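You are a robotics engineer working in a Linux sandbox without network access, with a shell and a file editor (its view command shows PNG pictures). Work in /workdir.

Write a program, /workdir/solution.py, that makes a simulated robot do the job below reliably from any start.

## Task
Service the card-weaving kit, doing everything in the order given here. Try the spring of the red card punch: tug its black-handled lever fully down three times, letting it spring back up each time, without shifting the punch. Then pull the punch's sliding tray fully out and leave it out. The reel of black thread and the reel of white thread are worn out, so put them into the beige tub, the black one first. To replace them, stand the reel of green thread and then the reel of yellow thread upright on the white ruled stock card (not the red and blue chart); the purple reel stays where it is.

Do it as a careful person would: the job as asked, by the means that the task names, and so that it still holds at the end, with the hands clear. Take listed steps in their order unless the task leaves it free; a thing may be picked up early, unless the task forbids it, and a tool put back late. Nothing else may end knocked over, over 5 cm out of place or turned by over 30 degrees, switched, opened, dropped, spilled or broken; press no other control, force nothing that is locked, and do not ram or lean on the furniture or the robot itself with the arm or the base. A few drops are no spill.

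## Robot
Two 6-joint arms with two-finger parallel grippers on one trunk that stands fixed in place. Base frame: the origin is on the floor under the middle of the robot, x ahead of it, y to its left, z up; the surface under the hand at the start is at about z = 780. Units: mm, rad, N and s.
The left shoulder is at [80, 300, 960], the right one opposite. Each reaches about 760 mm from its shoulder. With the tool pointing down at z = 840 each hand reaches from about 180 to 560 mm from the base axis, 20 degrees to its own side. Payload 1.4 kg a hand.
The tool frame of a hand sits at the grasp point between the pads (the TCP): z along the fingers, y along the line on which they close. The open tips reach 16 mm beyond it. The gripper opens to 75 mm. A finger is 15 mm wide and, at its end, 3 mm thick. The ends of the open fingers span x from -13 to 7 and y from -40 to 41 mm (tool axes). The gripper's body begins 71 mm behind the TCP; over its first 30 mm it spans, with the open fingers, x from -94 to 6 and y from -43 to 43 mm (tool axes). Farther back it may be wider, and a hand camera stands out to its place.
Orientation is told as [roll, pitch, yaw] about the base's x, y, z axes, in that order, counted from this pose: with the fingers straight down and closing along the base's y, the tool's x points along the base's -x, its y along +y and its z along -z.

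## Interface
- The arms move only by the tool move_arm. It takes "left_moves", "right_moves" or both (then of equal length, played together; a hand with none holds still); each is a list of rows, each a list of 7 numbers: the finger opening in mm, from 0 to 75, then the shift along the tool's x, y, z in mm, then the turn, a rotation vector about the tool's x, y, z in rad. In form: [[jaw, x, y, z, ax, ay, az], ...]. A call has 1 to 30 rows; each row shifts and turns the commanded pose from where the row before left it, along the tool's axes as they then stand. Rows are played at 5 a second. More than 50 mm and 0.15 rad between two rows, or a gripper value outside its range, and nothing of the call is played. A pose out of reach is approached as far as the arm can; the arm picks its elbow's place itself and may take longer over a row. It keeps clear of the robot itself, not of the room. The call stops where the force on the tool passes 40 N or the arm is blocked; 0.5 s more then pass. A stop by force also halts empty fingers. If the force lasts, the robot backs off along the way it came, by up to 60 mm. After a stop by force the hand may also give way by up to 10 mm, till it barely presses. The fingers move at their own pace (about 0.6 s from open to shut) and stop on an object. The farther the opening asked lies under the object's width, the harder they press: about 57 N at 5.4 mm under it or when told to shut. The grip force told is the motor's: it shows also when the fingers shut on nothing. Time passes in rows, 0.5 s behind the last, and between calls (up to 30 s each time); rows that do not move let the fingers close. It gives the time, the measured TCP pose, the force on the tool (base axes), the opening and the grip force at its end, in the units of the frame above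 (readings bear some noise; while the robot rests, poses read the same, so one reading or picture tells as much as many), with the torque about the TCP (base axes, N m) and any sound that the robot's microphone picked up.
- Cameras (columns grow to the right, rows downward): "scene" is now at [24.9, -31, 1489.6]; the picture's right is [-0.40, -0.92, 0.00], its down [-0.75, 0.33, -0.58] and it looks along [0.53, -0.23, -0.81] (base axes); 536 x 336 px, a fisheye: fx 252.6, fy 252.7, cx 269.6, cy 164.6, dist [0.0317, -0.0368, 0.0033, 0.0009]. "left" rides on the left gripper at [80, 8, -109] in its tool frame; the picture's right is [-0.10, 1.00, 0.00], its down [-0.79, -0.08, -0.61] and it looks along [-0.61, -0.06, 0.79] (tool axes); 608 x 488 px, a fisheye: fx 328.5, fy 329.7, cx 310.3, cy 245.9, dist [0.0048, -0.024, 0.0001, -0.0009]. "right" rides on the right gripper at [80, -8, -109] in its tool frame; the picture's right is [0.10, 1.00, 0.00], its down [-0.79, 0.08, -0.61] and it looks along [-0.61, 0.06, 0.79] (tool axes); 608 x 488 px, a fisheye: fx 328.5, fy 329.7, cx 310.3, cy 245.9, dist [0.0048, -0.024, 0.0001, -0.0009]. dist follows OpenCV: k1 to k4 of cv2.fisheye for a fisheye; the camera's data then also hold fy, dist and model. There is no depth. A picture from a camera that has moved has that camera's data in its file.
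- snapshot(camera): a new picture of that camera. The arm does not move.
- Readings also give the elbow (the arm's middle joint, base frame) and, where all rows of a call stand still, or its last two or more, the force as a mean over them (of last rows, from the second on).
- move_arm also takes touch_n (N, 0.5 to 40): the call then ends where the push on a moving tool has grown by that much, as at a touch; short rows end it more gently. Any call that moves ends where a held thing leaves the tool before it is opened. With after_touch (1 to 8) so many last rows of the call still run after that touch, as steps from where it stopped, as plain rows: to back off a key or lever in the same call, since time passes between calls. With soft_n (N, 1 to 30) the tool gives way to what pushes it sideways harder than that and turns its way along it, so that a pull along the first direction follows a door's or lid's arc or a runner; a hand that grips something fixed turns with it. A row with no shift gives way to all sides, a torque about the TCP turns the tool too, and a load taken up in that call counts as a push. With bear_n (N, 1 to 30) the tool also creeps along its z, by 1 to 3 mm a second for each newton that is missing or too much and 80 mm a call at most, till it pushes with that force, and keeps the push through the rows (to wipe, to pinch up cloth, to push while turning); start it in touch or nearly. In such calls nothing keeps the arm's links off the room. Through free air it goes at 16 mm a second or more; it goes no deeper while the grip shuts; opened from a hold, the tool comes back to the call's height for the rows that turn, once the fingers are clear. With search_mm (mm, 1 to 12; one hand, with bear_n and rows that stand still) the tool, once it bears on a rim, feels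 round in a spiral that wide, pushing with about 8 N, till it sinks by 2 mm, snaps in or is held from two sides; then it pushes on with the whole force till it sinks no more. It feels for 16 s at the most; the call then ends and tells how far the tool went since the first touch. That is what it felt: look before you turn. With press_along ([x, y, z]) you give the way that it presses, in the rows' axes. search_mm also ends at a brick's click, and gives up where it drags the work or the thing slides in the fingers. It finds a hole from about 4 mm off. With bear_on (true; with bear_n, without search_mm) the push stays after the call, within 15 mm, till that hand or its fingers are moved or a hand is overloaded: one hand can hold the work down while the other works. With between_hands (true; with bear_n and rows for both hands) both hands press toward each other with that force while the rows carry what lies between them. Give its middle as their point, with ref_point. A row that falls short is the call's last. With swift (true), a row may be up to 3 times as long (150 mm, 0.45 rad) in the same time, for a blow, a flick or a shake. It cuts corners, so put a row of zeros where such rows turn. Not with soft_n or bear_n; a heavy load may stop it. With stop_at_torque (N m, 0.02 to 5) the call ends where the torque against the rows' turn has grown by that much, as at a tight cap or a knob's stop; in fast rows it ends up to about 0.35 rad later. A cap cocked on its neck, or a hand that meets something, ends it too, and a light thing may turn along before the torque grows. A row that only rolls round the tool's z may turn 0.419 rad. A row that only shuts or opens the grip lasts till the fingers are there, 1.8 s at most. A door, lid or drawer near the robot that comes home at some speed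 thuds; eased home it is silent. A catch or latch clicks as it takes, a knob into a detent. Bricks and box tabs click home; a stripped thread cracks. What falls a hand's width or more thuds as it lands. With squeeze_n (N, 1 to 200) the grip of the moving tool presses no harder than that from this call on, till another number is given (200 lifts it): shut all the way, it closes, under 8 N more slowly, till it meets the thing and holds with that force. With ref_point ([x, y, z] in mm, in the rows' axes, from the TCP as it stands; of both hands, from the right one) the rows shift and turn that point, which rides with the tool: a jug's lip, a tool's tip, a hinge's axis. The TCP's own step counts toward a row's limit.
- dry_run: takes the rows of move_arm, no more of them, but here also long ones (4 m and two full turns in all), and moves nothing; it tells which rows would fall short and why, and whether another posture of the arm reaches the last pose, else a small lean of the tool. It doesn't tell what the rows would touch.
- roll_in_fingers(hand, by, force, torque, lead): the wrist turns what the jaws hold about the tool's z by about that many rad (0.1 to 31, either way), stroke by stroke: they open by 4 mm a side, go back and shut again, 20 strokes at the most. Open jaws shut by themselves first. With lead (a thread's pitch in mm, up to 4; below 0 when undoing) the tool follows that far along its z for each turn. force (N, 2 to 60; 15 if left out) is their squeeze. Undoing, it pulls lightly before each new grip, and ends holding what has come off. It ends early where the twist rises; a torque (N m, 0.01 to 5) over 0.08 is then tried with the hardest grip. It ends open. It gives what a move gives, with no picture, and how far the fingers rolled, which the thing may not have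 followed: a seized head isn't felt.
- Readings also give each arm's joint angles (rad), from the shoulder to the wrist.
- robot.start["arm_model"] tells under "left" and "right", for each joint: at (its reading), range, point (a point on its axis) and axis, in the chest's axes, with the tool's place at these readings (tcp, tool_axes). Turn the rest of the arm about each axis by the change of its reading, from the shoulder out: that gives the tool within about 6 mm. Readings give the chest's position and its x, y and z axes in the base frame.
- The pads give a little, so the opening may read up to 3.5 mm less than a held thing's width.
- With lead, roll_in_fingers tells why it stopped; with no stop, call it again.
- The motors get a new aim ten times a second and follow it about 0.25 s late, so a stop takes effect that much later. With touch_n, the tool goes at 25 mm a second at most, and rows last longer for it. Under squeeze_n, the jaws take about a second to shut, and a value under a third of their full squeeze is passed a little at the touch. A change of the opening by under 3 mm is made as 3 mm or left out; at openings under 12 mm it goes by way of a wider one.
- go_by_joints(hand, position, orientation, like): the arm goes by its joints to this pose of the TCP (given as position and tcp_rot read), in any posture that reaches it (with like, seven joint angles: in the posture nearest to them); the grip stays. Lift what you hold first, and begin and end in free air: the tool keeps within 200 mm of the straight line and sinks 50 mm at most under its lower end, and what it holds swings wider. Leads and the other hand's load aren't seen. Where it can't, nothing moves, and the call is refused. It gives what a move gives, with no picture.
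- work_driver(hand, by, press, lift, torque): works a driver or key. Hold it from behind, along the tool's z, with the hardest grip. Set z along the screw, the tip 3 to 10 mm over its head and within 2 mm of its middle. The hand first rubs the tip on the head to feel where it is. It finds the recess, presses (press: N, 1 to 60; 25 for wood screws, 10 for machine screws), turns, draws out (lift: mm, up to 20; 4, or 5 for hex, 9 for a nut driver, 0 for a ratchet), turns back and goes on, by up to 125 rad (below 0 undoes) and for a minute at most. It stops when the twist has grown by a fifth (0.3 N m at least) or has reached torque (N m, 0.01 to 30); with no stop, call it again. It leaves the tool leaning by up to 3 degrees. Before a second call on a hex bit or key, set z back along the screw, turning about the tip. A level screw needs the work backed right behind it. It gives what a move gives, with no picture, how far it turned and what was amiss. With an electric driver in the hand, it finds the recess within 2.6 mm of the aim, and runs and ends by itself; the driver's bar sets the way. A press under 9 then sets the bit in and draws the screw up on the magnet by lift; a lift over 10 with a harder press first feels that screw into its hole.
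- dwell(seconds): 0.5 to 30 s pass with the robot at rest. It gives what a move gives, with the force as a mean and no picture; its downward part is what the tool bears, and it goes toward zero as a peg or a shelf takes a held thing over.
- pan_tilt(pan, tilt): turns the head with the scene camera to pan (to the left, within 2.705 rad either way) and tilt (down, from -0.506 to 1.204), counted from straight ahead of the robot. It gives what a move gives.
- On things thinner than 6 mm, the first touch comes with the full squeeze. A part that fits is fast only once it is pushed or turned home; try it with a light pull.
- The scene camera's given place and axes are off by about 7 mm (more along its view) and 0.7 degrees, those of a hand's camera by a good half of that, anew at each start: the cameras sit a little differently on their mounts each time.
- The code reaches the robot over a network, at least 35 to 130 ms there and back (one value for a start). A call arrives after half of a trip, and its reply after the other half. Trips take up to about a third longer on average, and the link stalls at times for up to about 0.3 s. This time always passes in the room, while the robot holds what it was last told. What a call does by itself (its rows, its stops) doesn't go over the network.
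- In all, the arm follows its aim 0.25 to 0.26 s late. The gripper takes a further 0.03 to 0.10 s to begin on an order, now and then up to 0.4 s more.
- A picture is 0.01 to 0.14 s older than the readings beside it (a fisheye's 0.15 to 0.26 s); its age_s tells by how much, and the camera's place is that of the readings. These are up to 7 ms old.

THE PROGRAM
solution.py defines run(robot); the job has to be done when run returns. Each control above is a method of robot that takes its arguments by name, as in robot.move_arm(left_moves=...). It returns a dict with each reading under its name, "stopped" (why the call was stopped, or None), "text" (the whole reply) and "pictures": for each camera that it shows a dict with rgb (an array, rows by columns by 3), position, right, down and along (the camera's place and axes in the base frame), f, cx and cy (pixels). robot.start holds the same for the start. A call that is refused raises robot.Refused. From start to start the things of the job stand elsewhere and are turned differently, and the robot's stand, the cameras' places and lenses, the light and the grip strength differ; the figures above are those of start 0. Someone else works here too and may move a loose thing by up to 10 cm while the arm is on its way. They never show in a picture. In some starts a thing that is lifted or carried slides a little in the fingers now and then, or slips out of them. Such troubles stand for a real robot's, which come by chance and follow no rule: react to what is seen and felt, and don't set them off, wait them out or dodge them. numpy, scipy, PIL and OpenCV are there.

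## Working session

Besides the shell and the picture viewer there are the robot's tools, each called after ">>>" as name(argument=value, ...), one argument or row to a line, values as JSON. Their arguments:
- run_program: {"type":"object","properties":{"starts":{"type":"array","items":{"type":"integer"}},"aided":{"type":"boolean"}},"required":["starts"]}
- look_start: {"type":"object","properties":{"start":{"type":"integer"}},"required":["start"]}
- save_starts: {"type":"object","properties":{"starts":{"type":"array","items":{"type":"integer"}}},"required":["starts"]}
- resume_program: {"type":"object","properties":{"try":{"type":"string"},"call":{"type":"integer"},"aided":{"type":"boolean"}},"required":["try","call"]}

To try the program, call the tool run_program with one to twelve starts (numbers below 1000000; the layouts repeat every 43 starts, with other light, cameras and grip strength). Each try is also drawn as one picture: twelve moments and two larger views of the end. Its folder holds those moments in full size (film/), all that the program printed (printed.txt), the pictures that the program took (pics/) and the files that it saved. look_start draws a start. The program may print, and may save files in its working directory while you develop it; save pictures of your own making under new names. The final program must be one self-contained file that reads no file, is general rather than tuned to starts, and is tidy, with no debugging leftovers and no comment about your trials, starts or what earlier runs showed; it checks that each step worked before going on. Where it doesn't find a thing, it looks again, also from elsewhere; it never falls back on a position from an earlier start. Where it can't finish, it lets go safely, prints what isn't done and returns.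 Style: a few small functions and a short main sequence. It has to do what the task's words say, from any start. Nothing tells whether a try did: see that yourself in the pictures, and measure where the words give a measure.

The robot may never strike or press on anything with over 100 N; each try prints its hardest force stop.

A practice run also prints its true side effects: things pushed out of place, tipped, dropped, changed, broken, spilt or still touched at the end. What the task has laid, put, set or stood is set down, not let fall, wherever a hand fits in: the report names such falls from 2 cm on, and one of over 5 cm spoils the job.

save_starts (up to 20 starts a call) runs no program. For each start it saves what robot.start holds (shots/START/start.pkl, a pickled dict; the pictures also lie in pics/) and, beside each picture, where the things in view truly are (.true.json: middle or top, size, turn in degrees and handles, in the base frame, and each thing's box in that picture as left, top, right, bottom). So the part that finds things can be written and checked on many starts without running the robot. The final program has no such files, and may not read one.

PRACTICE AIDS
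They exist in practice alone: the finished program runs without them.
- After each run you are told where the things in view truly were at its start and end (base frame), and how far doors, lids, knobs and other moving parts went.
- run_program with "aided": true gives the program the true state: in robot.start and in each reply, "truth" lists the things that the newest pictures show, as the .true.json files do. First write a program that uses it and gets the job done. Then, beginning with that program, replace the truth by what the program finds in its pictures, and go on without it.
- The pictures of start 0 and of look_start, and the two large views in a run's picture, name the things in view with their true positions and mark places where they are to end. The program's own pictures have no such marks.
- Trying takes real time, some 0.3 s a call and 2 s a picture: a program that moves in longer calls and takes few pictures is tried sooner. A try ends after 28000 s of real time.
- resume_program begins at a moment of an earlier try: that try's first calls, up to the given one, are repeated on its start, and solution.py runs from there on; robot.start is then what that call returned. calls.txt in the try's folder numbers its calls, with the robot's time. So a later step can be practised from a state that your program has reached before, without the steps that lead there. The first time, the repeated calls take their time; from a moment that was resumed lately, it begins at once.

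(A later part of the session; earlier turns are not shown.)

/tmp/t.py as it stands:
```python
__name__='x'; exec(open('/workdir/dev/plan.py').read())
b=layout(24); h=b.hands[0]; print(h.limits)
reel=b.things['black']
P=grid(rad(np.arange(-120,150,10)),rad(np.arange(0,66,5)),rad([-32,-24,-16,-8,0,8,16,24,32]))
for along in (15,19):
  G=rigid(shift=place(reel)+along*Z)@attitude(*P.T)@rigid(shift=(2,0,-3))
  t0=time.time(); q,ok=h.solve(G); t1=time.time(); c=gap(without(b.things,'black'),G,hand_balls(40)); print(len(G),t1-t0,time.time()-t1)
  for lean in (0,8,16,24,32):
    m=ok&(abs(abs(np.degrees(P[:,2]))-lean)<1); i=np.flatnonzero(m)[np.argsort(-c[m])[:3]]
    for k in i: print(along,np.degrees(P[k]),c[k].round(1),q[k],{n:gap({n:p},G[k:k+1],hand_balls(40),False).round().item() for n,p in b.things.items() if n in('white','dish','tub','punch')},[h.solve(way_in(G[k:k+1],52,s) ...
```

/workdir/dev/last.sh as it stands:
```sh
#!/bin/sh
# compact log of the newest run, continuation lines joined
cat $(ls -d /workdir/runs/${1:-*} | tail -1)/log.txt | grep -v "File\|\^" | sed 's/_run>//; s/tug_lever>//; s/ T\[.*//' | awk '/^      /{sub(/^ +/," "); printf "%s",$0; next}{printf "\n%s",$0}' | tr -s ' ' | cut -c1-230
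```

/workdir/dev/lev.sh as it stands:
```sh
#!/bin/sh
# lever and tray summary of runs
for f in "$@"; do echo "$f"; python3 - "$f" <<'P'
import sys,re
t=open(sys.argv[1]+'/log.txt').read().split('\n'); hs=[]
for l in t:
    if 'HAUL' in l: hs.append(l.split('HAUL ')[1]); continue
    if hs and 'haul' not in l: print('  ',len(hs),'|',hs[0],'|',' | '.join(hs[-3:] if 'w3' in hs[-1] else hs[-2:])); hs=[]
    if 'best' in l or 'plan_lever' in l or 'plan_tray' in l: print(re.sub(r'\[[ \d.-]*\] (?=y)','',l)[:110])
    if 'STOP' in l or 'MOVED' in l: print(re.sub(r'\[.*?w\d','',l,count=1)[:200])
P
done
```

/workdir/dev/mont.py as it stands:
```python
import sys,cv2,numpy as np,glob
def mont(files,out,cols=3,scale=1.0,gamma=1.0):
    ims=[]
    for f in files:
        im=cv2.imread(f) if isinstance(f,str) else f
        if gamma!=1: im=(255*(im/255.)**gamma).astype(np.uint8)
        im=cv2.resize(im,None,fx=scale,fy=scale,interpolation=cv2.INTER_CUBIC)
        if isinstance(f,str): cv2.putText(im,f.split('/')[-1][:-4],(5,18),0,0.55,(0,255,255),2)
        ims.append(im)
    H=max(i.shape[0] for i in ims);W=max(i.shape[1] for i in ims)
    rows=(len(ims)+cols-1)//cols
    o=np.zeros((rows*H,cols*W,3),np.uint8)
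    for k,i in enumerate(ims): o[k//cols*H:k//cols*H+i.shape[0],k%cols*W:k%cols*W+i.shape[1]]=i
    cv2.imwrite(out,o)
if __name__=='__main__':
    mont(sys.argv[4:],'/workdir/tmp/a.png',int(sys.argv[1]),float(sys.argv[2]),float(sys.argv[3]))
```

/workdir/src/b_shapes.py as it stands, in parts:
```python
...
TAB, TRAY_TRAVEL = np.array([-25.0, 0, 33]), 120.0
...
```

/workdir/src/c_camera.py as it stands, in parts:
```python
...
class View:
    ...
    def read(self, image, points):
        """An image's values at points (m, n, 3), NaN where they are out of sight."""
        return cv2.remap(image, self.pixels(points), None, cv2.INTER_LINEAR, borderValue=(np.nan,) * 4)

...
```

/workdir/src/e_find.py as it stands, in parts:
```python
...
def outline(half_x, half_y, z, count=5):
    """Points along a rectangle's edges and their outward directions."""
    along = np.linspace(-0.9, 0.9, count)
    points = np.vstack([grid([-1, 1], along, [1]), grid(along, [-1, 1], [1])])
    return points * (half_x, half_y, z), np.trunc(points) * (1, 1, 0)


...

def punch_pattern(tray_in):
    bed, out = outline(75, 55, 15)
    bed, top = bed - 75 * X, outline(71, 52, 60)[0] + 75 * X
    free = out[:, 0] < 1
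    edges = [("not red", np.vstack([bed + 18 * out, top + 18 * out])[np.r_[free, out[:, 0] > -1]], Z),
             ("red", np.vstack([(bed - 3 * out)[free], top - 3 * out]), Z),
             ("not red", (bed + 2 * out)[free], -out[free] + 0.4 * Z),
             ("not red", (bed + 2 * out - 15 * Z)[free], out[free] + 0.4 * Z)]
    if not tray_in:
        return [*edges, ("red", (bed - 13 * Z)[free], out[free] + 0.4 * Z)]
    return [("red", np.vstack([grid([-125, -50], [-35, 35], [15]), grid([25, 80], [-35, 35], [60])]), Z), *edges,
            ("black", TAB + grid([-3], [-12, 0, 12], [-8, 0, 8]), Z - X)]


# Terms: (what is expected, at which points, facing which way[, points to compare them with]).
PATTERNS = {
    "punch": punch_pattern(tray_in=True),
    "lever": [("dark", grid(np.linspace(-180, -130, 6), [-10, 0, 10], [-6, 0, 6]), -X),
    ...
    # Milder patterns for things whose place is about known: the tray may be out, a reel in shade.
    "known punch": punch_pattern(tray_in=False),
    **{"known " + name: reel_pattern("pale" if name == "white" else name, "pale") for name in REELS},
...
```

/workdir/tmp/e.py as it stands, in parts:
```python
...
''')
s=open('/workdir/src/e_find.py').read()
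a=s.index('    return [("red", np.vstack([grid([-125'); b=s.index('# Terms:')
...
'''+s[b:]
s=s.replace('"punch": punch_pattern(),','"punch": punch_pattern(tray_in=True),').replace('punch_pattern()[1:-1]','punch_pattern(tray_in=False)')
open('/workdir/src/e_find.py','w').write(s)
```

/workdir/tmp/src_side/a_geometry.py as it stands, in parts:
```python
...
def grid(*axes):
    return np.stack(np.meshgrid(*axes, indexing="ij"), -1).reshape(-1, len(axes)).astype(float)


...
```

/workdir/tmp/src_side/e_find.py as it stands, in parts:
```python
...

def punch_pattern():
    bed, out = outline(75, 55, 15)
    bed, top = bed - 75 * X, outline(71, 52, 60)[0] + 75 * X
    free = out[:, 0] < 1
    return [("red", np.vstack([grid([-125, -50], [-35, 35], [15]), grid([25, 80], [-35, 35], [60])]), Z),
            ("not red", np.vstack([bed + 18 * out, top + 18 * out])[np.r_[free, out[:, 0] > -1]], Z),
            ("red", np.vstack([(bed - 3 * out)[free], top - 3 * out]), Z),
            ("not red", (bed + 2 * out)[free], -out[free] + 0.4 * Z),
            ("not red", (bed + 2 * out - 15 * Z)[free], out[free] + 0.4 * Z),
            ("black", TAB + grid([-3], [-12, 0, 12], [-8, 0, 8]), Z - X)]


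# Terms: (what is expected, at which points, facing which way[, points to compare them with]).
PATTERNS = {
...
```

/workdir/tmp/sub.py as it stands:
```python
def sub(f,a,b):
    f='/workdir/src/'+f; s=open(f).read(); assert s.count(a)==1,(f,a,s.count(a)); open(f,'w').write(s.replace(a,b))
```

>>> run_program(
  starts=[20,4],
  aided=true,
)

```text
start 20: the program ran to its end; ended at 575 s after 328 calls; force stops 1, the hardest at 40 N; side effects: none; picture: runs/043_start20/film.png
truly, at the start (base frame, mm): card punch lever middle [767.0, 110.0, 932.0], turned to -0.0 degrees (shut 0.0, open 36.0); card punch tray middle [759.0, 110.0, 801.0], slid to 0.0 (shut 0.0, open 120.0); thread spool middle [690.0, -104.0, 805.0], turned -90.0 degrees; waste tub middle [708.0, -412.0, 828.0], turned -95.0 degrees; thread spool middle [690.0, -136.0, 805.0], turned -90.0 degrees; thread spool middle [511.0, -3.0, 801.0], turned 26.0 degrees; pasteboard stock card middle [539.0, -92.0, 780.0], turned 36.0 degrees; thread spool middle [489.0, -292.0, 801.0], turned -91.0 degrees; thread spool middle [580.0, -420.0, 801.0], turned -90.0 degrees; ink pad middle [570.0, 500.0, 788.0], turned -90.0 degrees; sponge middle [700.0, 350.0, 796.0]; bead dish middle [690.0, -120.0, 796.0], turned -90.0 degrees; rubber stamp middle [730.0, 520.0, 819.0], turned -90.0 degrees; card punch middle [730.0, 110.0, 827.0], turned -90.0 degrees
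truly, at the end (base frame, mm): card punch lever middle [767.0, 110.0, 932.0], turned to -0.0 degrees (shut 0.0, open 36.0); card punch tray middle [759.0, 110.0, 801.0], slid to 0.0 (shut 0.0, open 120.0); thread spool middle [690.0, -104.0, 805.0], turned -90.0 degrees; waste tub middle [708.0, -412.0, 828.0], turned -95.0 degrees; thread spool middle [690.0, -136.0, 805.0], turned -90.0 degrees; thread spool middle [511.0, -3.0, 801.0], turned 26.0 degrees; pasteboard stock card middle [539.0, -92.0, 780.0], turned 36.0 degrees; thread spool middle [489.0, -292.0, 801.0], turned -91.0 degrees; ink pad middle [570.0, 500.0, 788.0], turned -90.0 degrees; thread spool middle [580.0, -420.0, 801.0], turned -90.0 degrees
truly, parts that move: card punch lever turns from 0 (shut) to 36 (open) degrees: -0 at the start, -0 to 29.4 on the way, -0 at the end; card punch tray slides from 0 (shut) to 120 (open) mm: 0 at the start, 0 to 0 on the way, 0 at the end; bead box lid turns from 0 (shut) to 170 (open) degrees: -0 at the start, -0 to -0 on the way, -0 at the end; card punch ram slides from 0 (shut) to 10 (open) mm: -0 at the start, -0 to 8 on the way, -0 at the end
the left arm stopped: stopped in row 1 (left hand): the force on the tool passed its limit at 40 N (the readings are from after the stop); the commanded pose is now the measured one
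no clear way within reach
could not get over the tray
could not get over the tray
no clear way within reach
the tray's tab was missed
Stopped: the tray's tab was missed. Not done: pulling the tray out, the black reel into the tub, the white reel into the tub, the green reel onto the card, the yellow reel onto the card, seeing that the green reel still stands there.
calls 328 pictures 50 cpu 99

start 4: the program ran to its end; ended at 552 s after 325 calls; force stops 1, the hardest at 40 N; side effects: none; picture: runs/043_start4/film.png
truly, at the start (base frame, mm): card punch lever middle [585.0, -500.0, 932.0], turned to -0.0 degrees (shut 0.0, open 36.0); card punch tray middle [579.0, -494.0, 801.0], slid to 0.0 (shut 0.0, open 120.0); thread spool middle [379.0, -597.0, 805.0], turned -135.0 degrees; waste tub middle [204.0, -813.0, 828.0], turned -147.0 degrees; thread spool middle [356.0, -619.0, 805.0], turned -135.0 degrees; thread spool middle [330.0, -453.0, 801.0], turned -13.0 degrees; pasteboard stock card middle [269.0, -540.0, 780.0], turned 63.0 degrees; thread spool middle [109.0, -642.0, 801.0], turned 150.0 degrees; thread spool middle [78.0, -742.0, 801.0], turned -135.0 degrees; bead dish middle [368.0, -608.0, 796.0], turned -135.0 degrees; threading chart middle [391.0, -787.0, 780.0], its own corners [[415.0, -683.0, 780.0], [287.0, -803.0, 780.0], [367.0, -890.0, 780.0], [496.0, -770.0, 780.0]], 100% lying open; bead box lid middle [278.0, -953.0, 805.0], turned to -0.0 degrees (shut 0.0, open 170.0); red bead box middle [276.0, -955.0, 792.0], turned -136.0 degrees; lace bobbin bag middle [528.0, -716.0, 789.0], turned -135.0 degrees; weaving card middle [438.0, -904.0, 789.0], turned -128.0 degrees; weaving card middle [439.0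, -903.0, 788.0], turned -128.0 degrees
truly, at the end (base frame, mm): card punch lever middle [589.0, -494.0, 932.0], turned to -0.0 degrees (shut 0.0, open 36.0); card punch tray middle [584.0, -488.0, 801.0], slid to 0.0 (shut 0.0, open 120.0); thread spool middle [379.0, -597.0, 805.0], turned -135.0 degrees; waste tub middle [204.0, -813.0, 828.0], turned -147.0 degrees; thread spool middle [356.0, -619.0, 805.0], turned -135.0 degrees; thread spool middle [330.0, -453.0, 801.0], turned -13.0 degrees; pasteboard stock card middle [269.0, -540.0, 780.0], turned 63.0 degrees; thread spool middle [109.0, -642.0, 801.0], turned 150.0 degrees; bead dish middle [368.0, -608.0, 796.0], turned -135.0 degrees; card punch middle [565.0, -466.0, 827.0], turned -139.0 degrees; blue card blank middle [598.0, -504.0, 800.0], turned -139.0 degrees; card punch ram middle [630.0, -541.0, 839.0], slid to -0.0 (shut 0.0, open 10.0); thread spool middle [78.0, -742.0, 801.0], turned -135.0 degrees; lace bobbin bag middle [528.0, -716.0, 789.0], turned -135.0 degrees; threading chart middle [391.0, -787.0, 780.0], its own corners [[415.0, -683.0, 780.0], [287.0, -803.0, 780.0], [367.0, -890.0, 780.0], [496.0, -770.0, 780.0]], 100% lying open
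truly, parts that move: card punch lever turns from 0 (shut) to 36 (open) degrees: -0 at the start, -0 to 29.4 on the way, -0 at the end; card punch tray slides from 0 (shut) to 120 (open) mm: 0 at the start, 0 to 0 on the way, 0 at the end; bead box lid turns from 0 (shut) to 170 (open) degrees: -0 at the start, -0 to -0 on the way, -0 at the end; card punch ram slides from 0 (shut) to 10 (open) mm: -0 at the start, -0 to 8 on the way, -0 at the end
could not get over the tray
could not get over the tray
could not get over the tray
could not get over the tray
could not get over the tray
Stopped: could not get over the tray. Not done: pulling the tray out, the black reel into the tub, the white reel into the tub, the green reel onto the card, the yellow reel onto the card, seeing that the green reel still stands there.
calls 325 pictures 55 cpu 75
```

```bash
cd /workdir; dev/last.sh '043_start20' | awk '/== state/{n++} n>=5' | head -70
```

```text
== state 160
#161 264s pull_tray>tray_is_out>inspect>view_point>travel l n17 [596.3 147.5 946.8] y-4 t41 l-0 F[-6.9 1.1 -1.1] w66.1 g0.1
#163 picture 24 left pull_tray>tray_is_out>inspect>refresh>look>view
 view 21 ties 6 0.6s
 fit known punch v1 n1 [729.7 110.9 780. ] yaw-0 up1.00 s0.85 moved [ 0.7 -1.5 0. ] 0.1s
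 fit card v1 n1 [537.5 -91.1 780. ] yaw36 up1.00 s0.77 moved [-0.1 -0.6 0. ] 0.0s
 fit black v1 n1 [ 688.6 -103.5 805.5] yaw0 up1.00 s0.59 moved [-0.1 -0.8 0. ] 0.2s
 fit black v1 n4110 [ 688.9 -103.7 805.5] yaw0 up1.00 s0.59 moved [ 0.2 -1. 0. ] 0.0s
 fit green v1 n1 [509.5 -1. 801.5] yaw0 up1.00 s0.76 moved [0.7 0. 0. ] 0.0s
 best tray 0.79 [-1. 3. 0.]
 plan_tray [] left [669.8 115.9 862.8] y7 t55 l0 .. [698.8 112.1 820.8] y6 t55 l0 .. [574.7 111.7 866.8] y10 t45 l0 2.5s
#164 270s pull_tray>approach>travel l n5 [669.1 109.6 876.4] y7 t55 l-0 F[-7.3 3.7 1.4] w66.1 g0.1
#165 272s pull_tray>approach>grip l n5 [670.6 112.9 875.2] y7 t55 l-0 F[-2.5 0.6 1.1] w52.1 g0.1
#166 274s pull_tray>approach>steer l n6 [669. 114.9 866.2] y7 t55 l-0 F[-1.3 -0.4 2. ] w52.1 g0.1
#168 picture 25 left pull_tray>approach>refresh>look>view
 view 22 ties 6 0.4s
 fit punch v1 n1 [729.7 110.9 780. ] yaw-0 up1.00 s0.55 moved [0. 0. 0.] 0.1s
 fit punch v1 n11560 [719.5 136.2 780. ] yaw20 up1.00 s0.75 moved [-10.2 25.3 0. ] 0.0s
 fit black v1 n1 [ 689.4 -102.3 805.5] yaw0 up1.00 s0.32 moved [0.7 0.3 0. ] 0.1s
 fit black v1 n4110 [ 718.5 -150.7 801.5] yaw0 up1.00 s0.30 moved [ 29.8 -48.1 -4. ] 0.0s
 best tray 0.66 [-0. -9. 0.]
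 update tray True
 plan_tray [] left [665.6 109.4 862.5] y35 t57 l-13 .. [693.1 117.7 820.5] y34 t57 l-13 .. [576.3 76.4 866.9] y44 t44 l-11 2.8s
#169 280s pull_tray>approach>travel l n7 [664.3 106.7 872.9] y36 t57 l-13 F[-5.5 3.4 -0.3] w52.1 g0.1
#170 282s pull_tray>approach>grip l n5 [664.8 107.9 872.7] y36 t57 l-13 F[-5.5 3.3 0.2] w52.1 g0.0
#171 284s pull_tray>approach>steer l n5 [665.3 107.8 870.1] y36 t57 l-13 F[-0.3 0.5 2.5] w52.1 g0.0
#172 285s pull_tray>approach>steer l n5 [665.5 110.1 860.1] y36 t57 l-13 F[-2. 1.8 1.4] w52.1 g0.1
#174 picture 26 left pull_tray>approach>refresh>look>view
 view 23 ties 0 0.4s
 fit punch v1 n1 [719.5 136.2 780. ] yaw20 up1.00 s0.55 moved [0. 0. 0.] 0.1s
 fit punch v1 n11560 [719. 98.9 780. ] yaw-16 up1.00 s0.76 moved [ -0.5 -37.3 0. ] 0.1s
 best tray 0.80 [0. 4. 0.]
 update tray True
 plan_tray [] left [661.8 117.3 862.8] y1 t55 l0 .. [690.2 111.2 820.8] y1 t55 l0 .. [570.6 142.3 866.8] y2 t45 l0 1.4s
#175 290s pull_tray>approach>travel l n8 [657.6 112.1 856.9] y2 t54 l-0 F[ 5.2 -2.3 -0.8] w52.1 g0.2
#176 292s pull_tray>approach>grip l n5 [657. 110.3 856.9] y2 t54 l-0 F[ 7.3 -2.2 -1.2] w52.1 g0.0
#177 293s pull_tray>approach>steer l n5 [661.4 118.1 864.8] y1 t55 l-0 F[ 5.5 -2. -1.6] w52.1 g0.2
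#179 picture 27 left pull_tray>approach>refresh>look>view
 view 24 ties 5 0.4s
 fit punch v1 n1 [719. 98.9 780. ] yaw-16 up1.00 s0.55 moved [0. 0. 0.] 0.1s
 fit punch v1 n11560 [741.9 114.5 780. ] yaw1 up1.00 s0.88 moved [22.9 15.5 0. ] 0.1s
 fit black v1 n1 [ 689.8 -101.7 805.5] yaw0 up1.00 s0.32 moved [1.1 1. 0. ] 0.2s
 fit black v1 n4110 [ 720.2 -154. 801.5] yaw0 up1.00 s0.29 moved [ 31.5 -51.3 -4. ] 0.0s
 best tray 0.65 [ 0. -5. 0.]
 update tray True
 plan_tray [] left [682.1 109.4 862.5] y16 t57 l-13 .. [710.8 109.6 820.5] y15 t57 l-13 .. [586.9 106.9 866.9] y22 t44 l-11 2.8s
#180 300s pull_tray>approach>travel l n5 [677.2 106.2 870.7] y16 t57 l-13 F[-8. 2.5 0.8] w52.1 g0.1
#181 301s pull_tray>approach>grip l n5 [678.1 109.4 870.7] y16 t57 l-13 F[-6.9 2.9 0.8] w52.1 g0.0
#182 303s pull_tray>approach>steer l n5 [682.7 108.9 863.8] y16 t57 l-13 F[-7.3 2.4 1.3] w52.1 g0.0
#184 picture 28 left pull_tray>approach>refresh>look>view
 view 25 ties 5 0.4s
 fit punch v1 n1 [741.9 114.5 780. ] yaw1 up1.00 s0.55 moved [0. 0. 0.] 0.1s
 fit punch v1 n11560 [768.5 131.9 780. ] yaw17 up1.00 s0.74 moved [26.6 17.5 0. ] 0.0s
 fit black v1 n1 [ 688.7 -102.7 805.5] yaw0 up1.00 s0.32 moved [0. 0. 0.] 0.1s
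 fit black v1 n4110 [ 722.7 -151.3 801.5] yaw0 up1.00 s0.31 moved [ 34. -48.7 -4. ] 0.0s
 best tray 0.63 [-0. -2. 0.]
 update tray True
#186 310s recover>grip l n5 [683.4 108.5 864.8] y16 t57 l-13 F[-6.9 2.4 1.1] w68.3 g0.0
#187 311s recover>withdraw>steer l n5 [682.3 108.8 864.4] y16 t57 l-13 F[-3.6 1.9 -0.5] w68.3 g0.0
#188 313s recover>withdraw>steer l n6 [681.3 109.1 876.7] y16 t57 l-13 F[ 0.6 0.4 -3. ] w68.3 g0.0
#189 315s recover>withdraw>steer l n6 [680.5 108.5 897.1] y16 t57 l-13 F[ 1.4 0.1 -1.6] w68.3 g0.0
#190 316s recover>withdraw>steer l n5 [679.4 107.4 902.2] y17 t57 l-13 F[ 1.1 0.1 -2.6] w68.3 g0.1
#191 318s recover>withdraw>steer l n6 [678.7 109. 918.6] y16 t58 l-13 F[ 3.4 -0.9 -0.7] w68.3 g0.1
#192 320s pull_tray>tray_is_out>inspect>view_point>travel l n5 [622.6 137.9 924.1] y7 t45 l-0 F[ 6.8 -2.6 -0.7] w68.3 g0.2
#194 picture 29 left pull_tray>tray_is_out>inspect>refresh>look>view
 view 26 ties 6 0.5s
 fit known punch v1 n1 [764.1 131.9 780. ] yaw17 up1.00 s0.58 moved [-4.4 -0. 0. ] 0.0s
 fit punch v1 n11560 [727.8 114.6 780. ] yaw1 up1.00 s0.88 moved [-40.6 -17.3 0. ] 0.1s
 fit dish v1 n1 [ 688.7 -121. 780. ] yaw0 up1.00 s0.42 moved [ 1.5 -1.4 0. ] 0.1s
 fit dish v1 n1786 [ 698.3 -127.6 780. ] yaw0 up1.00 s0.43 moved [11.1 -8. 0. ] 0.0s
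```

```bash
cd /workdir; dev/last.sh '043_start4' | awk '/== state/{n++} n>=5' | head -50; dev/lev.sh runs/043_start4
```

```text
== state 139
#140 239s pull_tray>tray_is_out>inspect>view_point>travel r n13 [ 465.7 -430. 966.1] y-2 t26 l-0 F[-3. 1.8 -0.5] w65.8 g0.1
#142 picture 23 right pull_tray>tray_is_out>inspect>refresh>look>view
 view 20 ties 6 0.5s
 fit known punch v1 n1 [ 561.4 -473.7 780. ] yaw-45 up1.00 s0.84 moved [4. 1.4 0. ] 0.0s
 fit black v1 n1 [ 379.1 -597.7 805.5] yaw0 up1.00 s0.79 moved [1.9 1.2 0. ] 0.2s
 best tray 0.70 [-0. -2. 0.]
 plan_tray [] right [ 518.8 -431.3 863.7] y-29 t46 l0 .. [ 539.7 -451.9 821.7] y-28 t46 l0 .. [ 451.7 -363.9 866.8] y-36 t45 l0 0.8s
#143 244s pull_tray>approach>travel r n7 [ 520.5 -431.8 870.9] y-29 t46 l0 F[ 0. -0.1 1. ] w65.8 g0.1
#144 246s pull_tray>approach>grip r n5 [ 520.8 -434.5 870. ] y-29 t47 l0 F[-1. -0.5 0.9] w51.0 g0.1
#145 248s pull_tray>approach>steer r n5 [ 518.5 -431. 864. ] y-29 t46 l-0 F[ 0.5 -0.8 0.9] w51.0 g0.0
#147 picture 24 right pull_tray>approach>refresh>look>view
 view 21 ties 6 0.5s
 fit punch v1 n1 [ 561.4 -473.7 780. ] yaw-45 up1.00 s0.55 moved [0. 0. 0.] 0.1s
 fit punch v1 n11480 [ 557.2 -482.3 780. ] yaw-55 up1.00 s0.76 moved [-4.2 -8.7 0. ] 0.1s
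 fit black v1 n1 [ 378.5 -597.2 805.5] yaw0 up1.00 s0.30 moved [-0.7 0.5 0. ] 0.2s
 fit black v1 n4094 [ 411.4 -550.2 801.5] yaw0 up1.00 s0.40 moved [32.3 47.5 -4. ] 0.0s
 best tray 0.73 [0. 3. 0.]
 update tray True
 plan_tray [] right [ 524.3 -432.1 863.7] y-39 t46 l0 .. [ 542. -455.5 821.7] y-37 t46 l0 .. [ 469.6 -354.5 866.8] y-47 t45 l0 0.7s
#148 252s pull_tray>approach>travel r n4 [ 523.8 -433.8 867.6] y-38 t46 l0 F[-5. 0.4 0.2] w51.0 g0.0
#149 253s pull_tray>approach>grip r n5 [ 524.4 -433.9 868.3] y-38 t46 l0 F[-4.2 -0.4 -0.7] w51.0 g0.1
#150 255s pull_tray>approach>steer r n5 [ 524.7 -433.1 867.1] y-39 t46 l0 F[-4. 0.3 1.4] w50.8 g0.1
#152 picture 25 right pull_tray>approach>refresh>look>view
 view 22 ties 6 0.5s
 fit punch v1 n1 [ 557.2 -482.3 780. ] yaw-55 up1.00 s0.55 moved [0. 0. 0.] 0.1s
 fit punch v1 n11440 [ 588. -468.6 780. ] yaw-25 up1.00 s0.73 moved [30.9 13.8 0. ] 0.0s
 fit black v1 n1 [ 381.1 -596.9 805.5] yaw0 up1.00 s0.32 moved [1.9 0.8 0. ] 0.1s
 fit black v1 n4094 [ 417.1 -547.3 801.5] yaw0 up1.00 s0.40 moved [38. 50.3 -4. ] 0.0s
 best tray 0.53 [ 0. -4. 0.]
 update tray False
#153 261s pull_tray>approach>inspect>view_point>travel r n16 [ 481.3 -530.7 971.1] y59 t30 l-1 F[-8.9 7.6 -4.3] w51.0 g0.0
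#155 picture 26 right pull_tray>approach>inspect>refresh>look>view
 view 23 ties 5 0.7s
 fit known punch v1 n1 [ 585.6 -468.1 780. ] yaw-23 up1.00 s0.51 moved [-2.4 0.5 0. ] 0.0s
 fit punch v1 n11560 [ 552.1 -481.5 780. ] yaw-49 up1.00 s0.74 moved [-35.9 -12.9 0. ] 0.1s
 plan_tray [] right [ 512.5 -436.4 863.7] y-33 t46 l0 .. [ 532.1 -458.2 821.7] y-31 t46 l0 .. [ 450.3 -364.5 866.8] y-40 t45 l0 0.8s
#156 268s pull_tray>approach>travel r n15 [ 509.6 -436.8 864.8] y-32 t46 l-0 F[-6.6 0.7 1.5] w51.0 g0.0
#157 269s pull_tray>approach>grip r n5 [ 509.2 -438.1 864.8] y-32 t46 l-0 F[-4.7 0.5 0.1] w51.0 g0.0
#158 271s pull_tray>approach>steer r n5 [ 513.5 -437. 865.7] y-33 t46 l0 F[-4.4 -1.1 0.7] w51.0 g0.1
#160 picture 27 right pull_tray>approach>refresh>look>view
 view 24 ties 6 0.5s
 fit punch v1 n1 [ 552.1 -481.5 780. ] yaw-49 up1.00 s0.55 moved [0. 0. 0.] 0.1s
 fit punch v1 n11440 [ 560.2 -484.5 780. ] yaw-55 up1.00 s0.75 moved [ 8.1 -3. 0. ] 0.0s
 fit black v1 n1 [ 379.1 -597.7 805.5] yaw0 up1.00 s0.31 moved [0. 0. 0.] 0.1s
 fit black v1 n4094 [ 411.5 -551.9 801.5] yaw0 up1.00 s0.39 moved [32.3 45.7 -4. ] 0.0s
 best tray 0.62 [0. 1. 0.]
 update tray True
 plan_tray [] right [ 525.8 -435.4 863.7] y-39 t46 l0 .. [ 543.4 -458.8 821.7] y-37 t46 l0 .. [ 471. -357.8 866.8] y-47 t45 l0 0.8s
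#161 275s pull_tray>approach>travel r n3 [ 524.5 -435.9 868.8] y-38 t46 l0 F[-5.9 0.4 0.3] w51.0 g0.1
runs/043_start4
   plan_lever [] right y61 t0 l-50 .. y64 t0 l-50 .. y63 t0 l-79 0.4s
   best lever 0.93 [ 0.   0.  -0.5]
   12 | f2.5 lack0.7 lag7 est2.0 [2.6, 0.0] w17.8 | f10.2 lack1.9 lag26 est30.4 [29.3, 0.0] w18.8 | f11.0 lack5.5 lag32 est30.3 [29.4, 0.0] w21.6
   plan_lever [] right y61 t0 l-50 .. y64 t0 l-50 .. y63 t0 l-79 0.3s
   best lever 0.93 [-0.   0.   2.5]
   12 | f2.5 lack0.8 lag8 est2.7 [2.0, 0.0] w17.8 | f9.8 lack0.8 lag25 est30.9 [29.3, 0.0] w18.6 | f11.0 lack4.9 lag30 est31.4 [29.4, 0.0] w21.3
   plan_lever [] right y61 t0 l-50 .. y64 t0 l-50 .. y63 t0 l-79 0.4s
   best lever 0.93 [-0.  0. -2.]
   12 | f2.5 lack1.3 lag8 est1.9 [2.3, 0.0] w17.8 | f8.9 lack1.5 lag24 est30.3 [29.3, 0.0] w18.5 | f10.1 lack5.0 lag31 est30.4 [29.4, 0.0] w21.4
   plan_lever [] right y61 t0 l-50 .. y64 t0 l-50 .. y63 t0 l-79 0.4s
   best lever 0.93 [0. 0. 1.]
   best tray 0.70 [-0. -2.  0.]
   plan_tray [] right y-29 t46 l0 .. y-28 t46 l0 .. y-36 t45 l0 0.8s
   best tray 0.73 [0. 3. 0.]
   plan_tray [] right y-39 t46 l0 .. y-37 t46 l0 .. y-47 t45 l0 0.7s
   best tray 0.53 [ 0. -4.  0.]
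   plan_tray [] right y-33 t46 l0 .. y-31 t46 l0 .. y-40 t45 l0 0.8s
   best tray 0.62 [0. 1. 0.]
   plan_tray [] right y-39 t46 l0 .. y-37 t46 l0 .. y-47 t45 l0 0.8s
   best tray 0.63 [-0.   1.5  0. ]
   plan_tray [] right y-7 t46 l0 .. y-7 t46 l0 .. y-9 t45 l0 0.8s
#168 287s pull_tray>approach>travel r n7 2.8 g9.6 MOVED card punch [5. 8. 1.]
   best tray 0.92 [ 0.  -0.5  0. ]
#175 298s recover>withdraw>steer r n6 9.2 g0.1 STOP stopped in row 2 (right hand): the force on the tool passed its limit at 40 N (the readings are from after the stop); the commanded pose is now the 
   best tray 0.77 [ 0. -3.  0.]
   plan_tray [] right y-34 t46 l0 .. y-32 t46 l0 .. y-41 t45 l0 0.7s
   best tray 0.65 [-0.  2.  0.]
   plan_tray [] right y-44 t46 l0 .. y-42 t46 l0 .. y-53 t45 l0 0.8s
   best tray 0.48 [0. 4. 0.]
   plan_tray [] right y-34 t46 l0 .. y-32 t46 l0 .. y-42 t45 l0 0.8s
   best tray 0.64 [0.  3.5 0. ]
   plan_tray [] right y-44 t46 l0 .. y-42 t46 l0 .. y-53 t45 l0 0.8s
   best tray 0.61 [0. 1. 0.]
   plan_tray [] right y-13 t46 l0 .. y-13 t46 l0 .. y-17 t45 l0 0.8s
   best tray 0.82 [ 0. -1.  0.]
   best tray 0.74 [-0. -2.  0.]
   plan_tray [] right y-34 t46 l0 .. y-32 t46 l0 .. y-42 t45 l0 0.8s
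   best tray 0.65 [0.  3.5 0. ]
   plan_tray [] right y-45 t46 l0 .. y-43 t46 l0 .. y-54 t45 l0 0.8s
   best tray 0.61 [0.  1.5 0. ]
   plan_tray [] right y-13 t46 l0 .. y-12 t46 l0 .. y-16 t45 l0 0.8s
   best tray 0.76 [-0.  -0.5  0. ]
   plan_tray [] right y-34 t46 l0 .. y-33 t46 l0 .. y-42 t45 l0 0.8s
   best tray 0.63 [0.  2.5 0. ]
   plan_tray [] right y-44 t46 l0 .. y-42 t46 l0 .. y-53 t45 l0 0.8s
   best tray 0.62 [ 0. -2.  0.]
   best tray 0.74 [-2. -3.  0.]
   plan_tray [] right y-33 t46 l0 .. y-32 t46 l0 .. y-41 t45 l0 0.8s
   best tray 0.73 [-0.   4.5  0. ]
   plan_tray [] right y-45 t46 l0 .. y-42 t46 l0 .. y-54 t45 l0 0.8s
   best tray 0.58 [0. 1. 0.]
   plan_tray [] right y-12 t46 l0 .. y-11 t46 l0 .. y-15 t45 l0 0.7s
   best tray 0.77 [ 0.  -0.5  0. ]
   plan_tray [] right y-35 t46 l0 .. y-33 t46 l0 .. y-43 t45 l0 0.8s
   best tray 0.70 [-0. -2.  0.]
   plan_tray [] right y-41 t46 l0 .. y-39 t46 l0 .. y-50 t45 l0 0.8s
   best tray 0.55 [ 0. -6.  0.]
   best tray 0.66 [-1. -3.  0.]
   plan_tray [] right y-34 t46 l0 .. y-32 t46 l0 .. y-42 t45 l0 0.7s
   best tray 0.69 [0. 3. 0.]
   plan_tray [] right y-45 t46 l0 .. y-42 t46 l0 .. y-54 t45 l0 0.7s
   best tray 0.59 [0. 1. 0.]
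   plan_tray [] right y-12 t46 l0 .. y-12 t46 l0 .. y-15 t45 l0 0.7s
   best tray 0.78 [ 0.  -2.5  0. ]
   plan_tray [] right y-35 t46 l0 .. y-33 t46 l0 .. y-43 t45 l0 0.7s
   best tray 0.78 [ 0.  -0.5  0. ]
   plan_tray [] right y-40 t46 l0 .. y-38 t46 l0 .. y-49 t45 l0 0.6s
   best tray 0.57 [-0. -3.  0.]
```

```bash
cd /workdir; ls -lt tmp/*.py dev/* | head -30; cat dev/lib.py; ls runs | tail -40 | tr '\n' ' '; cat $(ls -t tmp/*.py | sed -n 2p)
```

```text
-rw-r--r-- 1 agent agent     6849 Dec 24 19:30 dev/spy.py
-rw-r--r-- 1 agent agent      535 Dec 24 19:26 tmp/x.py
-rw-r--r-- 1 agent agent     1167 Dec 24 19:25 tmp/t.py
-rw-r--r-- 1 agent agent     5927 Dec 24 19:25 tmp/e.py
-rw-r--r-- 1 agent agent      320 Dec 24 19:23 tmp/q.py
-rwxr-xr-x 1 agent agent      558 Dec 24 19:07 dev/lev.sh
-rw-r--r-- 1 agent agent      535 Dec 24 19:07 tmp/lever.py
-rw-r--r-- 1 agent agent     3054 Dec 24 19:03 dev/plan.py
-rw-r--r-- 1 agent agent      810 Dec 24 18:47 tmp/t2.py
-rw-r--r-- 1 agent agent      770 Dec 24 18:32 tmp/r2.py
-rw-r--r-- 1 agent agent      667 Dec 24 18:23 tmp/r4.py
-rw-r--r-- 1 agent agent      436 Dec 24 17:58 tmp/r3.py
-rw-r--r-- 1 agent agent      830 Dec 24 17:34 tmp/r1.py
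-rwxr-xr-x 1 agent agent      289 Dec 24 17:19 dev/last.sh
-rw-r--r-- 1 agent agent      743 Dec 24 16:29 dev/sets.py
-rw-r--r-- 1 agent agent      596 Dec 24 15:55 dev/show.py
-rw-r--r-- 1 agent agent       14 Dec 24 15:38 tmp/m.py
-rw-r--r-- 1 agent agent      132 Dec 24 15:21 tmp/sub.py
-rwxr-xr-x 1 agent agent      176 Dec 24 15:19 dev/build.sh
-rw-r--r-- 1 agent agent     4008 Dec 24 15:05 dev/lib.py
-rw-r--r-- 1 agent agent     1436 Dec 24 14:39 dev/det.py
-rw-r--r-- 1 agent agent     3299 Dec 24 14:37 dev/stats.py
-rw-r--r-- 1 agent agent     5123 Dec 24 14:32 dev/w2.py
-rw-r--r-- 1 agent agent     1140 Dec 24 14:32 dev/recal.py
-rw-r--r-- 1 agent agent     1045 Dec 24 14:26 dev/w1.py
-rw-r--r-- 1 agent agent     2938 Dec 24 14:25 dev/fitk.py
-rw-r--r-- 1 agent agent     1579 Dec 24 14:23 dev/freeba.py
-rw-r--r-- 1 agent agent     1038 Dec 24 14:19 dev/chk2.py
-rw-r--r-- 1 agent agent     1084 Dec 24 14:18 dev/chk.py
-rw-r--r-- 1 agent agent     4291 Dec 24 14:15 dev/w0.py
import sys, pickle, glob, time, json, os
sys.path.insert(0,'/workdir/dev')
from mont import mont
def source(*names):
    return ''.join(open(f).read() for f in sorted(glob.glob('/workdir/src/*.py')) if not names or os.path.basename(f)[0] in names)
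exec(source()); from scipy.optimize import least_squares
np.set_printoptions(precision=2, suppress=True, linewidth=170)
class FakeRobot:
    def __init__(s,start): s.start=start
class Data: pass
def load(folder):
    d=pickle.load(open(folder+'/data.pkl','rb')); D=Data(); D.raw=d
    D.robot=FakeRobot(d['start'])
    D.hands={s:Hand(D.robot,s) for s in ('right','left')}
    for s,h in D.hands.items(): h.errors=d['hands'][s]['errors']; h.tips=d['hands'][s]['tips']
    def mk(x):
        v=View.__new__(View); v.__dict__.update(x)
        if x['side']!='scene': v.hand=D.hands[x['side']]
        return v
    D.views=[mk(x) for x in d['views']]; D.scene=[mk(x) for x in d['scene']]
    D.ties=[(D.views[a],D.views[b],r,s) for a,b,r,s in d['ties']]
    D.truth=list(d['truth'])
    n=int(folder.split('start')[-1])
    for f in glob.glob(f'/workdir/shots/{n}/pics/*.true.json'):
        for t in json.load(open(f))['things']:
            if not any(u['name']==t['name'] and length(np.subtract(u['centre'],t['centre']))<5 for u in D.truth): D.truth.append(t)
    T={}
    by=lambda n:[t for t in D.truth if t['name']==n]
    t=by('card punch lever')[0]
    yaw=np.arctan2(t['axis'][0],-t['axis'][1])
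    T['punch']=rigid(shift=[*t['pivot'][:2],TABLE])@about(Z,yaw)@rigid(shift=-120*X)
    for n,k in (('waste tub','tub'),('bead dish','dish'),('pasteboard stock card','card')):
        if by(n): t=by(n)[0]; T[k]=rigid(Z*rad(t['yaw'] if k=='card' else 0),[*t['centre'][:2],TABLE])
    T.setdefault('dish',T['punch']@rigid(shift=[-40,-230,0]))
    D.T=T; D.reels=[np.array([*t['centre'][:2],np.mean(t['foot_top_z'])]) for t in by('thread spool')]
    return D
def dots(v,pts,im,col,s=1):
    for u in v.pixels(np.asarray(pts,float)):
        if abs(u).max()<2000: cv2.circle(im,tuple(np.round((u+.5)*s*16-8).astype(int)),10,col,-1,cv2.LINE_AA,4)
def truth_things(D,f):
    G=pickle.load(open(f+'/gauge.pkl','rb')) if os.path.exists(f+'/gauge.pkl') else np.eye(4)
    T={k:G@p for k,p in D.T.items()}; R=carry(G,np.array(D.reels)); loc=carry(np.linalg.inv(T['punch']),R)
    rest=sorted([i for i in range(len(R)) if loc[i,2]<23 and length(loc[i,:2]-[-150,-530])>5],key=lambda i:-loc[i,1])
    for i,c in enumerate(R):
        name=('black' if loc[i,1]>-230 else 'white') if loc[i,2]>23 else 'purple' if i not in rest else ['green','yellow'][rest.index(i)]
        T[name]=rigid(shift=c)
    T['lever']=T['punch']@lever_frame(0); T['tray']=T['punch']@rigid(shift=TAB)
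    return T
def bench(folder):
    d=pickle.load(open(folder+'/bench.pkl','rb')); b=Bench(FakeRobot(d['start'])); b.raw=d
    H={h.side:h for h in b.hands}
    for s,h in H.items(): h.errors=d['hands'][s]['errors']; h.tips=d['hands'][s]['tips']
    for x in d['views']:
        v=View.__new__(View); v.__dict__.update(x); v.hand=H[x['side']]
        v.rgb=cv2.imdecode(x['rgb'],1); v.free=cv2.imdecode(x['free'],0); v.find_tones(300); b.views.append(v)
    b.ties=[(b.views[a],b.views[c],r,s) for a,c,r,s in d['ties']]; b.things=d['things']; b.H=H
    return b
COLS=[(0,255,0),(0,0,255),(255,255,0),(255,0,255),(0,255,255),(255,128,0)]
def draw(v,things,s=1.0,gamma=0.7,crop=None,terms=None):
    im=(255*(v.rgb[...,::-1]/255.)**gamma).astype(np.uint8); im=cv2.resize(im,None,fx=s,fy=s,interpolation=cv2.INTER_CUBIC)
    for n,p in things.items():
        for k,t in enumerate(PATTERNS.get(n,[])):
            if terms is None or k in terms: dots(v,carry(p,t[1]),im,COLS[k],s)
    if crop is not None:
        c,r=crop; u=(v.pixels(np.array([c],float))[0]*s).astype(int); r=int(r*s)
        im=cv2.copyMakeBorder(im,2*r,2*r,2*r,2*r,cv2.BORDER_CONSTANT); u=np.clip(u,-r,np.array(im.shape[1::-1])-3*r)
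        im=im[u[1]+r:u[1]+3*r,u[0]+r:u[0]+3*r]
    return np.ascontiguousarray(im[::-1,::-1])
021_start5 021_start7 022_start2 023_start2 024_start24 024_start5 025_start1 025_start24 025_start4 025_start5 026_start24 027_start24 028_start24 029_start24 030_start24 031_start24 032_start24 033_start19 033_start20 033_start24 033_start4 034_start24 035_start24 036_start24 037_start24 037_start4 038_start20 038_start24 039_start20 040_start20 041_start12 041_start20 042_start18 042_start19 042_start20 042_start22 042_start24 042_start4 043_start20 043_start4 exec(open('/workdir/dev/lib.py').read())
np.set_printoptions(precision=1,suppress=True)
for f in sys.argv[1:]:
    b=bench(f); T=b.views[16].log['things']; P=T['punch']; print(f)
    ns=sorted(b.raw['truths']); 
    for i,v in enumerate(b.views[:34]):
        v.pose=v.log['pose'] if i>15 else v.pose
        now=[t['now'] for n in ns if n<=v.log['n'] for t in b.raw['truths'][n] if t['name']=='card punch tray']; now=now[-1] if now else 0
        b.things=dict(T); b.slide_tray(now)
        e=place(v.pose)-place(b.things['tray'])
        if length(e)>330 or not np.isfinite(v.read(v.tones,place(b.things['tray'])[None,None])).all(): continue
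        out=f"{i} d{length(e):.0f} el{np.degrees(np.arcsin(e[2]/length(e))):.0f} az{np.degrees(bearing(-e)):.0f} out{now:.0f}"
        for name in ('punch','known punch'):
            p,s=fit(name,[v],P[None],0.03*Z,4*LEVEL,0.004); out+=f" | {s:.2f} {place(np.linalg.inv(P)@p)[:2]} {np.degrees(bearing((np.linalg.inv(P)@p)[:3,0])):.1f}"
        t,s=best('tray',[v],b.things['tray']@rigid(shift=grid(np.arange(-15,16),np.arange(-8,9),[0])))
        print(out,f"| tab {s:.2f} {place(np.linalg.inv(b.things['tray'])@t)[:2]}")
```

```bash
cd /workdir; python3 - <<'P'
import sys; sys.path.insert(0,'tmp')
from sub import sub
s=open('src/e_find.py').read()
a=s.index('def punch_pattern'); b=s.index('# Terms: (what')
s=s[:a]+'''def punch_pattern():
    bed, out = outline(75, 55, 15)
    top, free = outline(71, 52, 60)[0] + 75 * X, out[:, 0] < 1
    bed, side, up = bed[free] - 75 * X, out[free], np.tile(Z, (len(top), 1))
    return [("red", np.vstack([grid([-125, -50], [-35, 35], [15]), grid([25, 80], [-35, 35], [60])]), Z),
            ("not red", np.vstack([bed + 18 * side, (top + 18 * out)[out[:, 0] > -1]]), Z),
            ("red", np.vstack([bed - 13 * Z, bed - 3 * side, top - 3 * out]),
             np.vstack([side + 0.4 * Z, up[free], up])),
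            ("not red", np.vstack([bed + 2 * side, bed + 2 * side - 15 * Z]), np.vstack([-side, side]) + 0.4 * Z),
            ("black", TAB + grid([-3], [-12, 0, 12], [-8, 0, 8]), Z - X)]


'''+s[b:]
s=s.replace('punch_pattern(tray_in=True)','punch_pattern()').replace('punch_pattern(tray_in=False)','punch_pattern()[1:-1]')
open('src/e_find.py','w').write(s)
P
python3 tmp/t.py runs/041_start20 runs/041_start12 runs/037_start4 runs/038_start24 2>&1 | cut -c1-150
```

```text
runs/041_start20
16 d291 el54 az29 out0 | 0.86 [-0.3  1.5] 0.4 | 0.82 [-0.3  1.6] 0.4 | tab 0.78 [-6. -6.]
17 d291 el53 az29 out0 | 0.86 [-0.9  1.4] 0.4 | 0.82 [-0.8  1.4] 0.4 | tab 0.76 [-5. -5.]
18 d294 el54 az29 out0 | 0.85 [0.2 1.6] 0.4 | 0.81 [0.1 1.8] 0.6 | tab 0.75 [-3. -3.]
19 d293 el54 az29 out0 | 0.85 [-0.8  1.1] 0.1 | 0.82 [1.6 1.4] 0.4 | tab 0.78 [-5. -6.]
20 d294 el34 az-20 out0 | 0.88 [ 0.8 -2.6] 0.1 | 0.85 [ 0.7 -2.7] 0.1 | tab 0.83 [ 0. -3.]
21 d180 el16 az-2 out0 | 0.89 [0. 0.] 0.0 | 0.86 [0. 0.] 0.0 | tab 0.82 [-5.  1.]
22 d294 el46 az-20 out120 | 0.52 [-10.2  -3.4] 0.5 | 0.80 [ 0. -1.] 0.0 | tab 0.90 [-5.  2.]
23 d186 el26 az-5 out120 | 0.59 [-10.8   0.1] -0.7 | 0.84 [ 1.  -0.9] -0.4 | tab 0.96 [-4.  0.]
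24 d294 el45 az-21 out120 | 0.59 [-11.4   1.2] 0.8 | 0.79 [ 0.1 -2.5] -0.2 | tab 0.89 [-5.  1.]
runs/041_start12
16 d324 el63 az-43 out0 | 0.81 [ 0.1 -0.6] 0.6 | 0.84 [-0.4  0.2] 0.1 | tab 0.70 [3. 1.]
17 d321 el62 az-43 out0 | 0.81 [0.4 1.9] 0.3 | 0.85 [-0.3 -0.8] 0.8 | tab 0.71 [4. 0.]
18 d321 el62 az-43 out0 | 0.79 [ 0.6 -1. ] 0.9 | 0.85 [ 0.3 -0.8] 0.8 | tab 0.73 [ 4. -3.]
19 d323 el62 az-43 out0 | 0.81 [ 0.4 -0.1] 0.8 | 0.85 [-0.4 -0.8] 0.7 | tab 0.72 [ 4. -1.]
20 d296 el43 az-23 out0 | 0.86 [-0.9 -0.9] 0.5 | 0.83 [ 1.7 -0.6] 0.7 | tab 0.74 [ 5. -4.]
21 d188 el20 az-5 out0 | 0.90 [1.2 0.5] 0.2 | 0.87 [-0.  0.] 0.0 | tab 0.84 [-3. -2.]
22 d301 el56 az-33 out120 | 0.52 [-2.9 -5.9] 4.6 | 0.80 [ 1.7 -2.8] 0.6 | tab 0.85 [-2. -3.]
runs/037_start4
4 d293 el55 az7 out0 | 0.75 [ 1.5 -0. ] 0.5 | 0.69 [ 4.9 -0.3] 0.9 | tab 0.67 [-3. -8.]
16 d326 el63 az-9 out0 | 0.86 [0.6 1.4] 0.0 | 0.84 [0.7 1.5] 0.0 | tab 0.72 [2. 1.]
17 d323 el62 az-10 out0 | 0.87 [0.9 1.6] 0.2 | 0.85 [0.7 2.1] 0.4 | tab 0.76 [2. 1.]
18 d323 el62 az-10 out0 | 0.87 [1.  2.4] 0.4 | 0.84 [0.7 1.8] -0.0 | tab 0.72 [3. 2.]
19 d322 el62 az-10 out0 | 0.87 [1.2 3.2] 0.6 | 0.85 [1.2 3.2] 0.6 | tab 0.72 [2. 1.]
20 d323 el52 az28 out0 | 0.78 [2.2 1. ] -0.3 | 0.76 [-1.3  2.4] 0.1 | tab 0.67 [ 1. -1.]
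21 d182 el20 az-43 out0 | 0.90 [0.2 0.8] -0.5 | 0.87 [0.3 1. ] -0.4 | tab 0.87 [-2.  3.]
22 d160 el24 az-43 out120 | 0.50 [-13.3   0.9] 2.7 | 0.82 [-0.1  0.6] 0.0 | tab 0.97 [-2. -0.]
runs/038_start24
16 d282 el56 az28 out0 | 0.85 [0.3 1.4] 0.6 | 0.83 [-0.9  1.4] 0.7 | tab 0.79 [-3. -5.]
17 d281 el56 az29 out0 | 0.84 [2.  1.9] 0.2 | 0.82 [-1.4  2.5] 0.4 | tab 0.77 [ 2. -1.]
18 d280 el56 az29 out0 | 0.86 [-0.2  2.1] 0.7 | 0.83 [-0.7  2.2] 0.8 | tab 0.77 [-3. -6.]
19 d283 el56 az29 out0 | 0.85 [2.4 2.2] 0.6 | 0.83 [0.6 2.3] 0.9 | tab 0.76 [-3. -5.]
20 d298 el21 az-55 out0 | 0.81 [1.5 0.1] 0.1 | 0.76 [ 1.9 -0.4] -0.1 | tab 0.83 [-1.  1.]
21 d158 el17 az5 out0 | 0.89 [-0.  0.] 0.0 | 0.85 [-0.  0.] 0.0 | tab 0.81 [-5.  0.]
22 d144 el25 az4 out120 | 0.51 [-12.5  -0.3] -0.8 | 0.83 [-1.2  0.4] -0.0 | tab 0.92 [-4. -1.]
```

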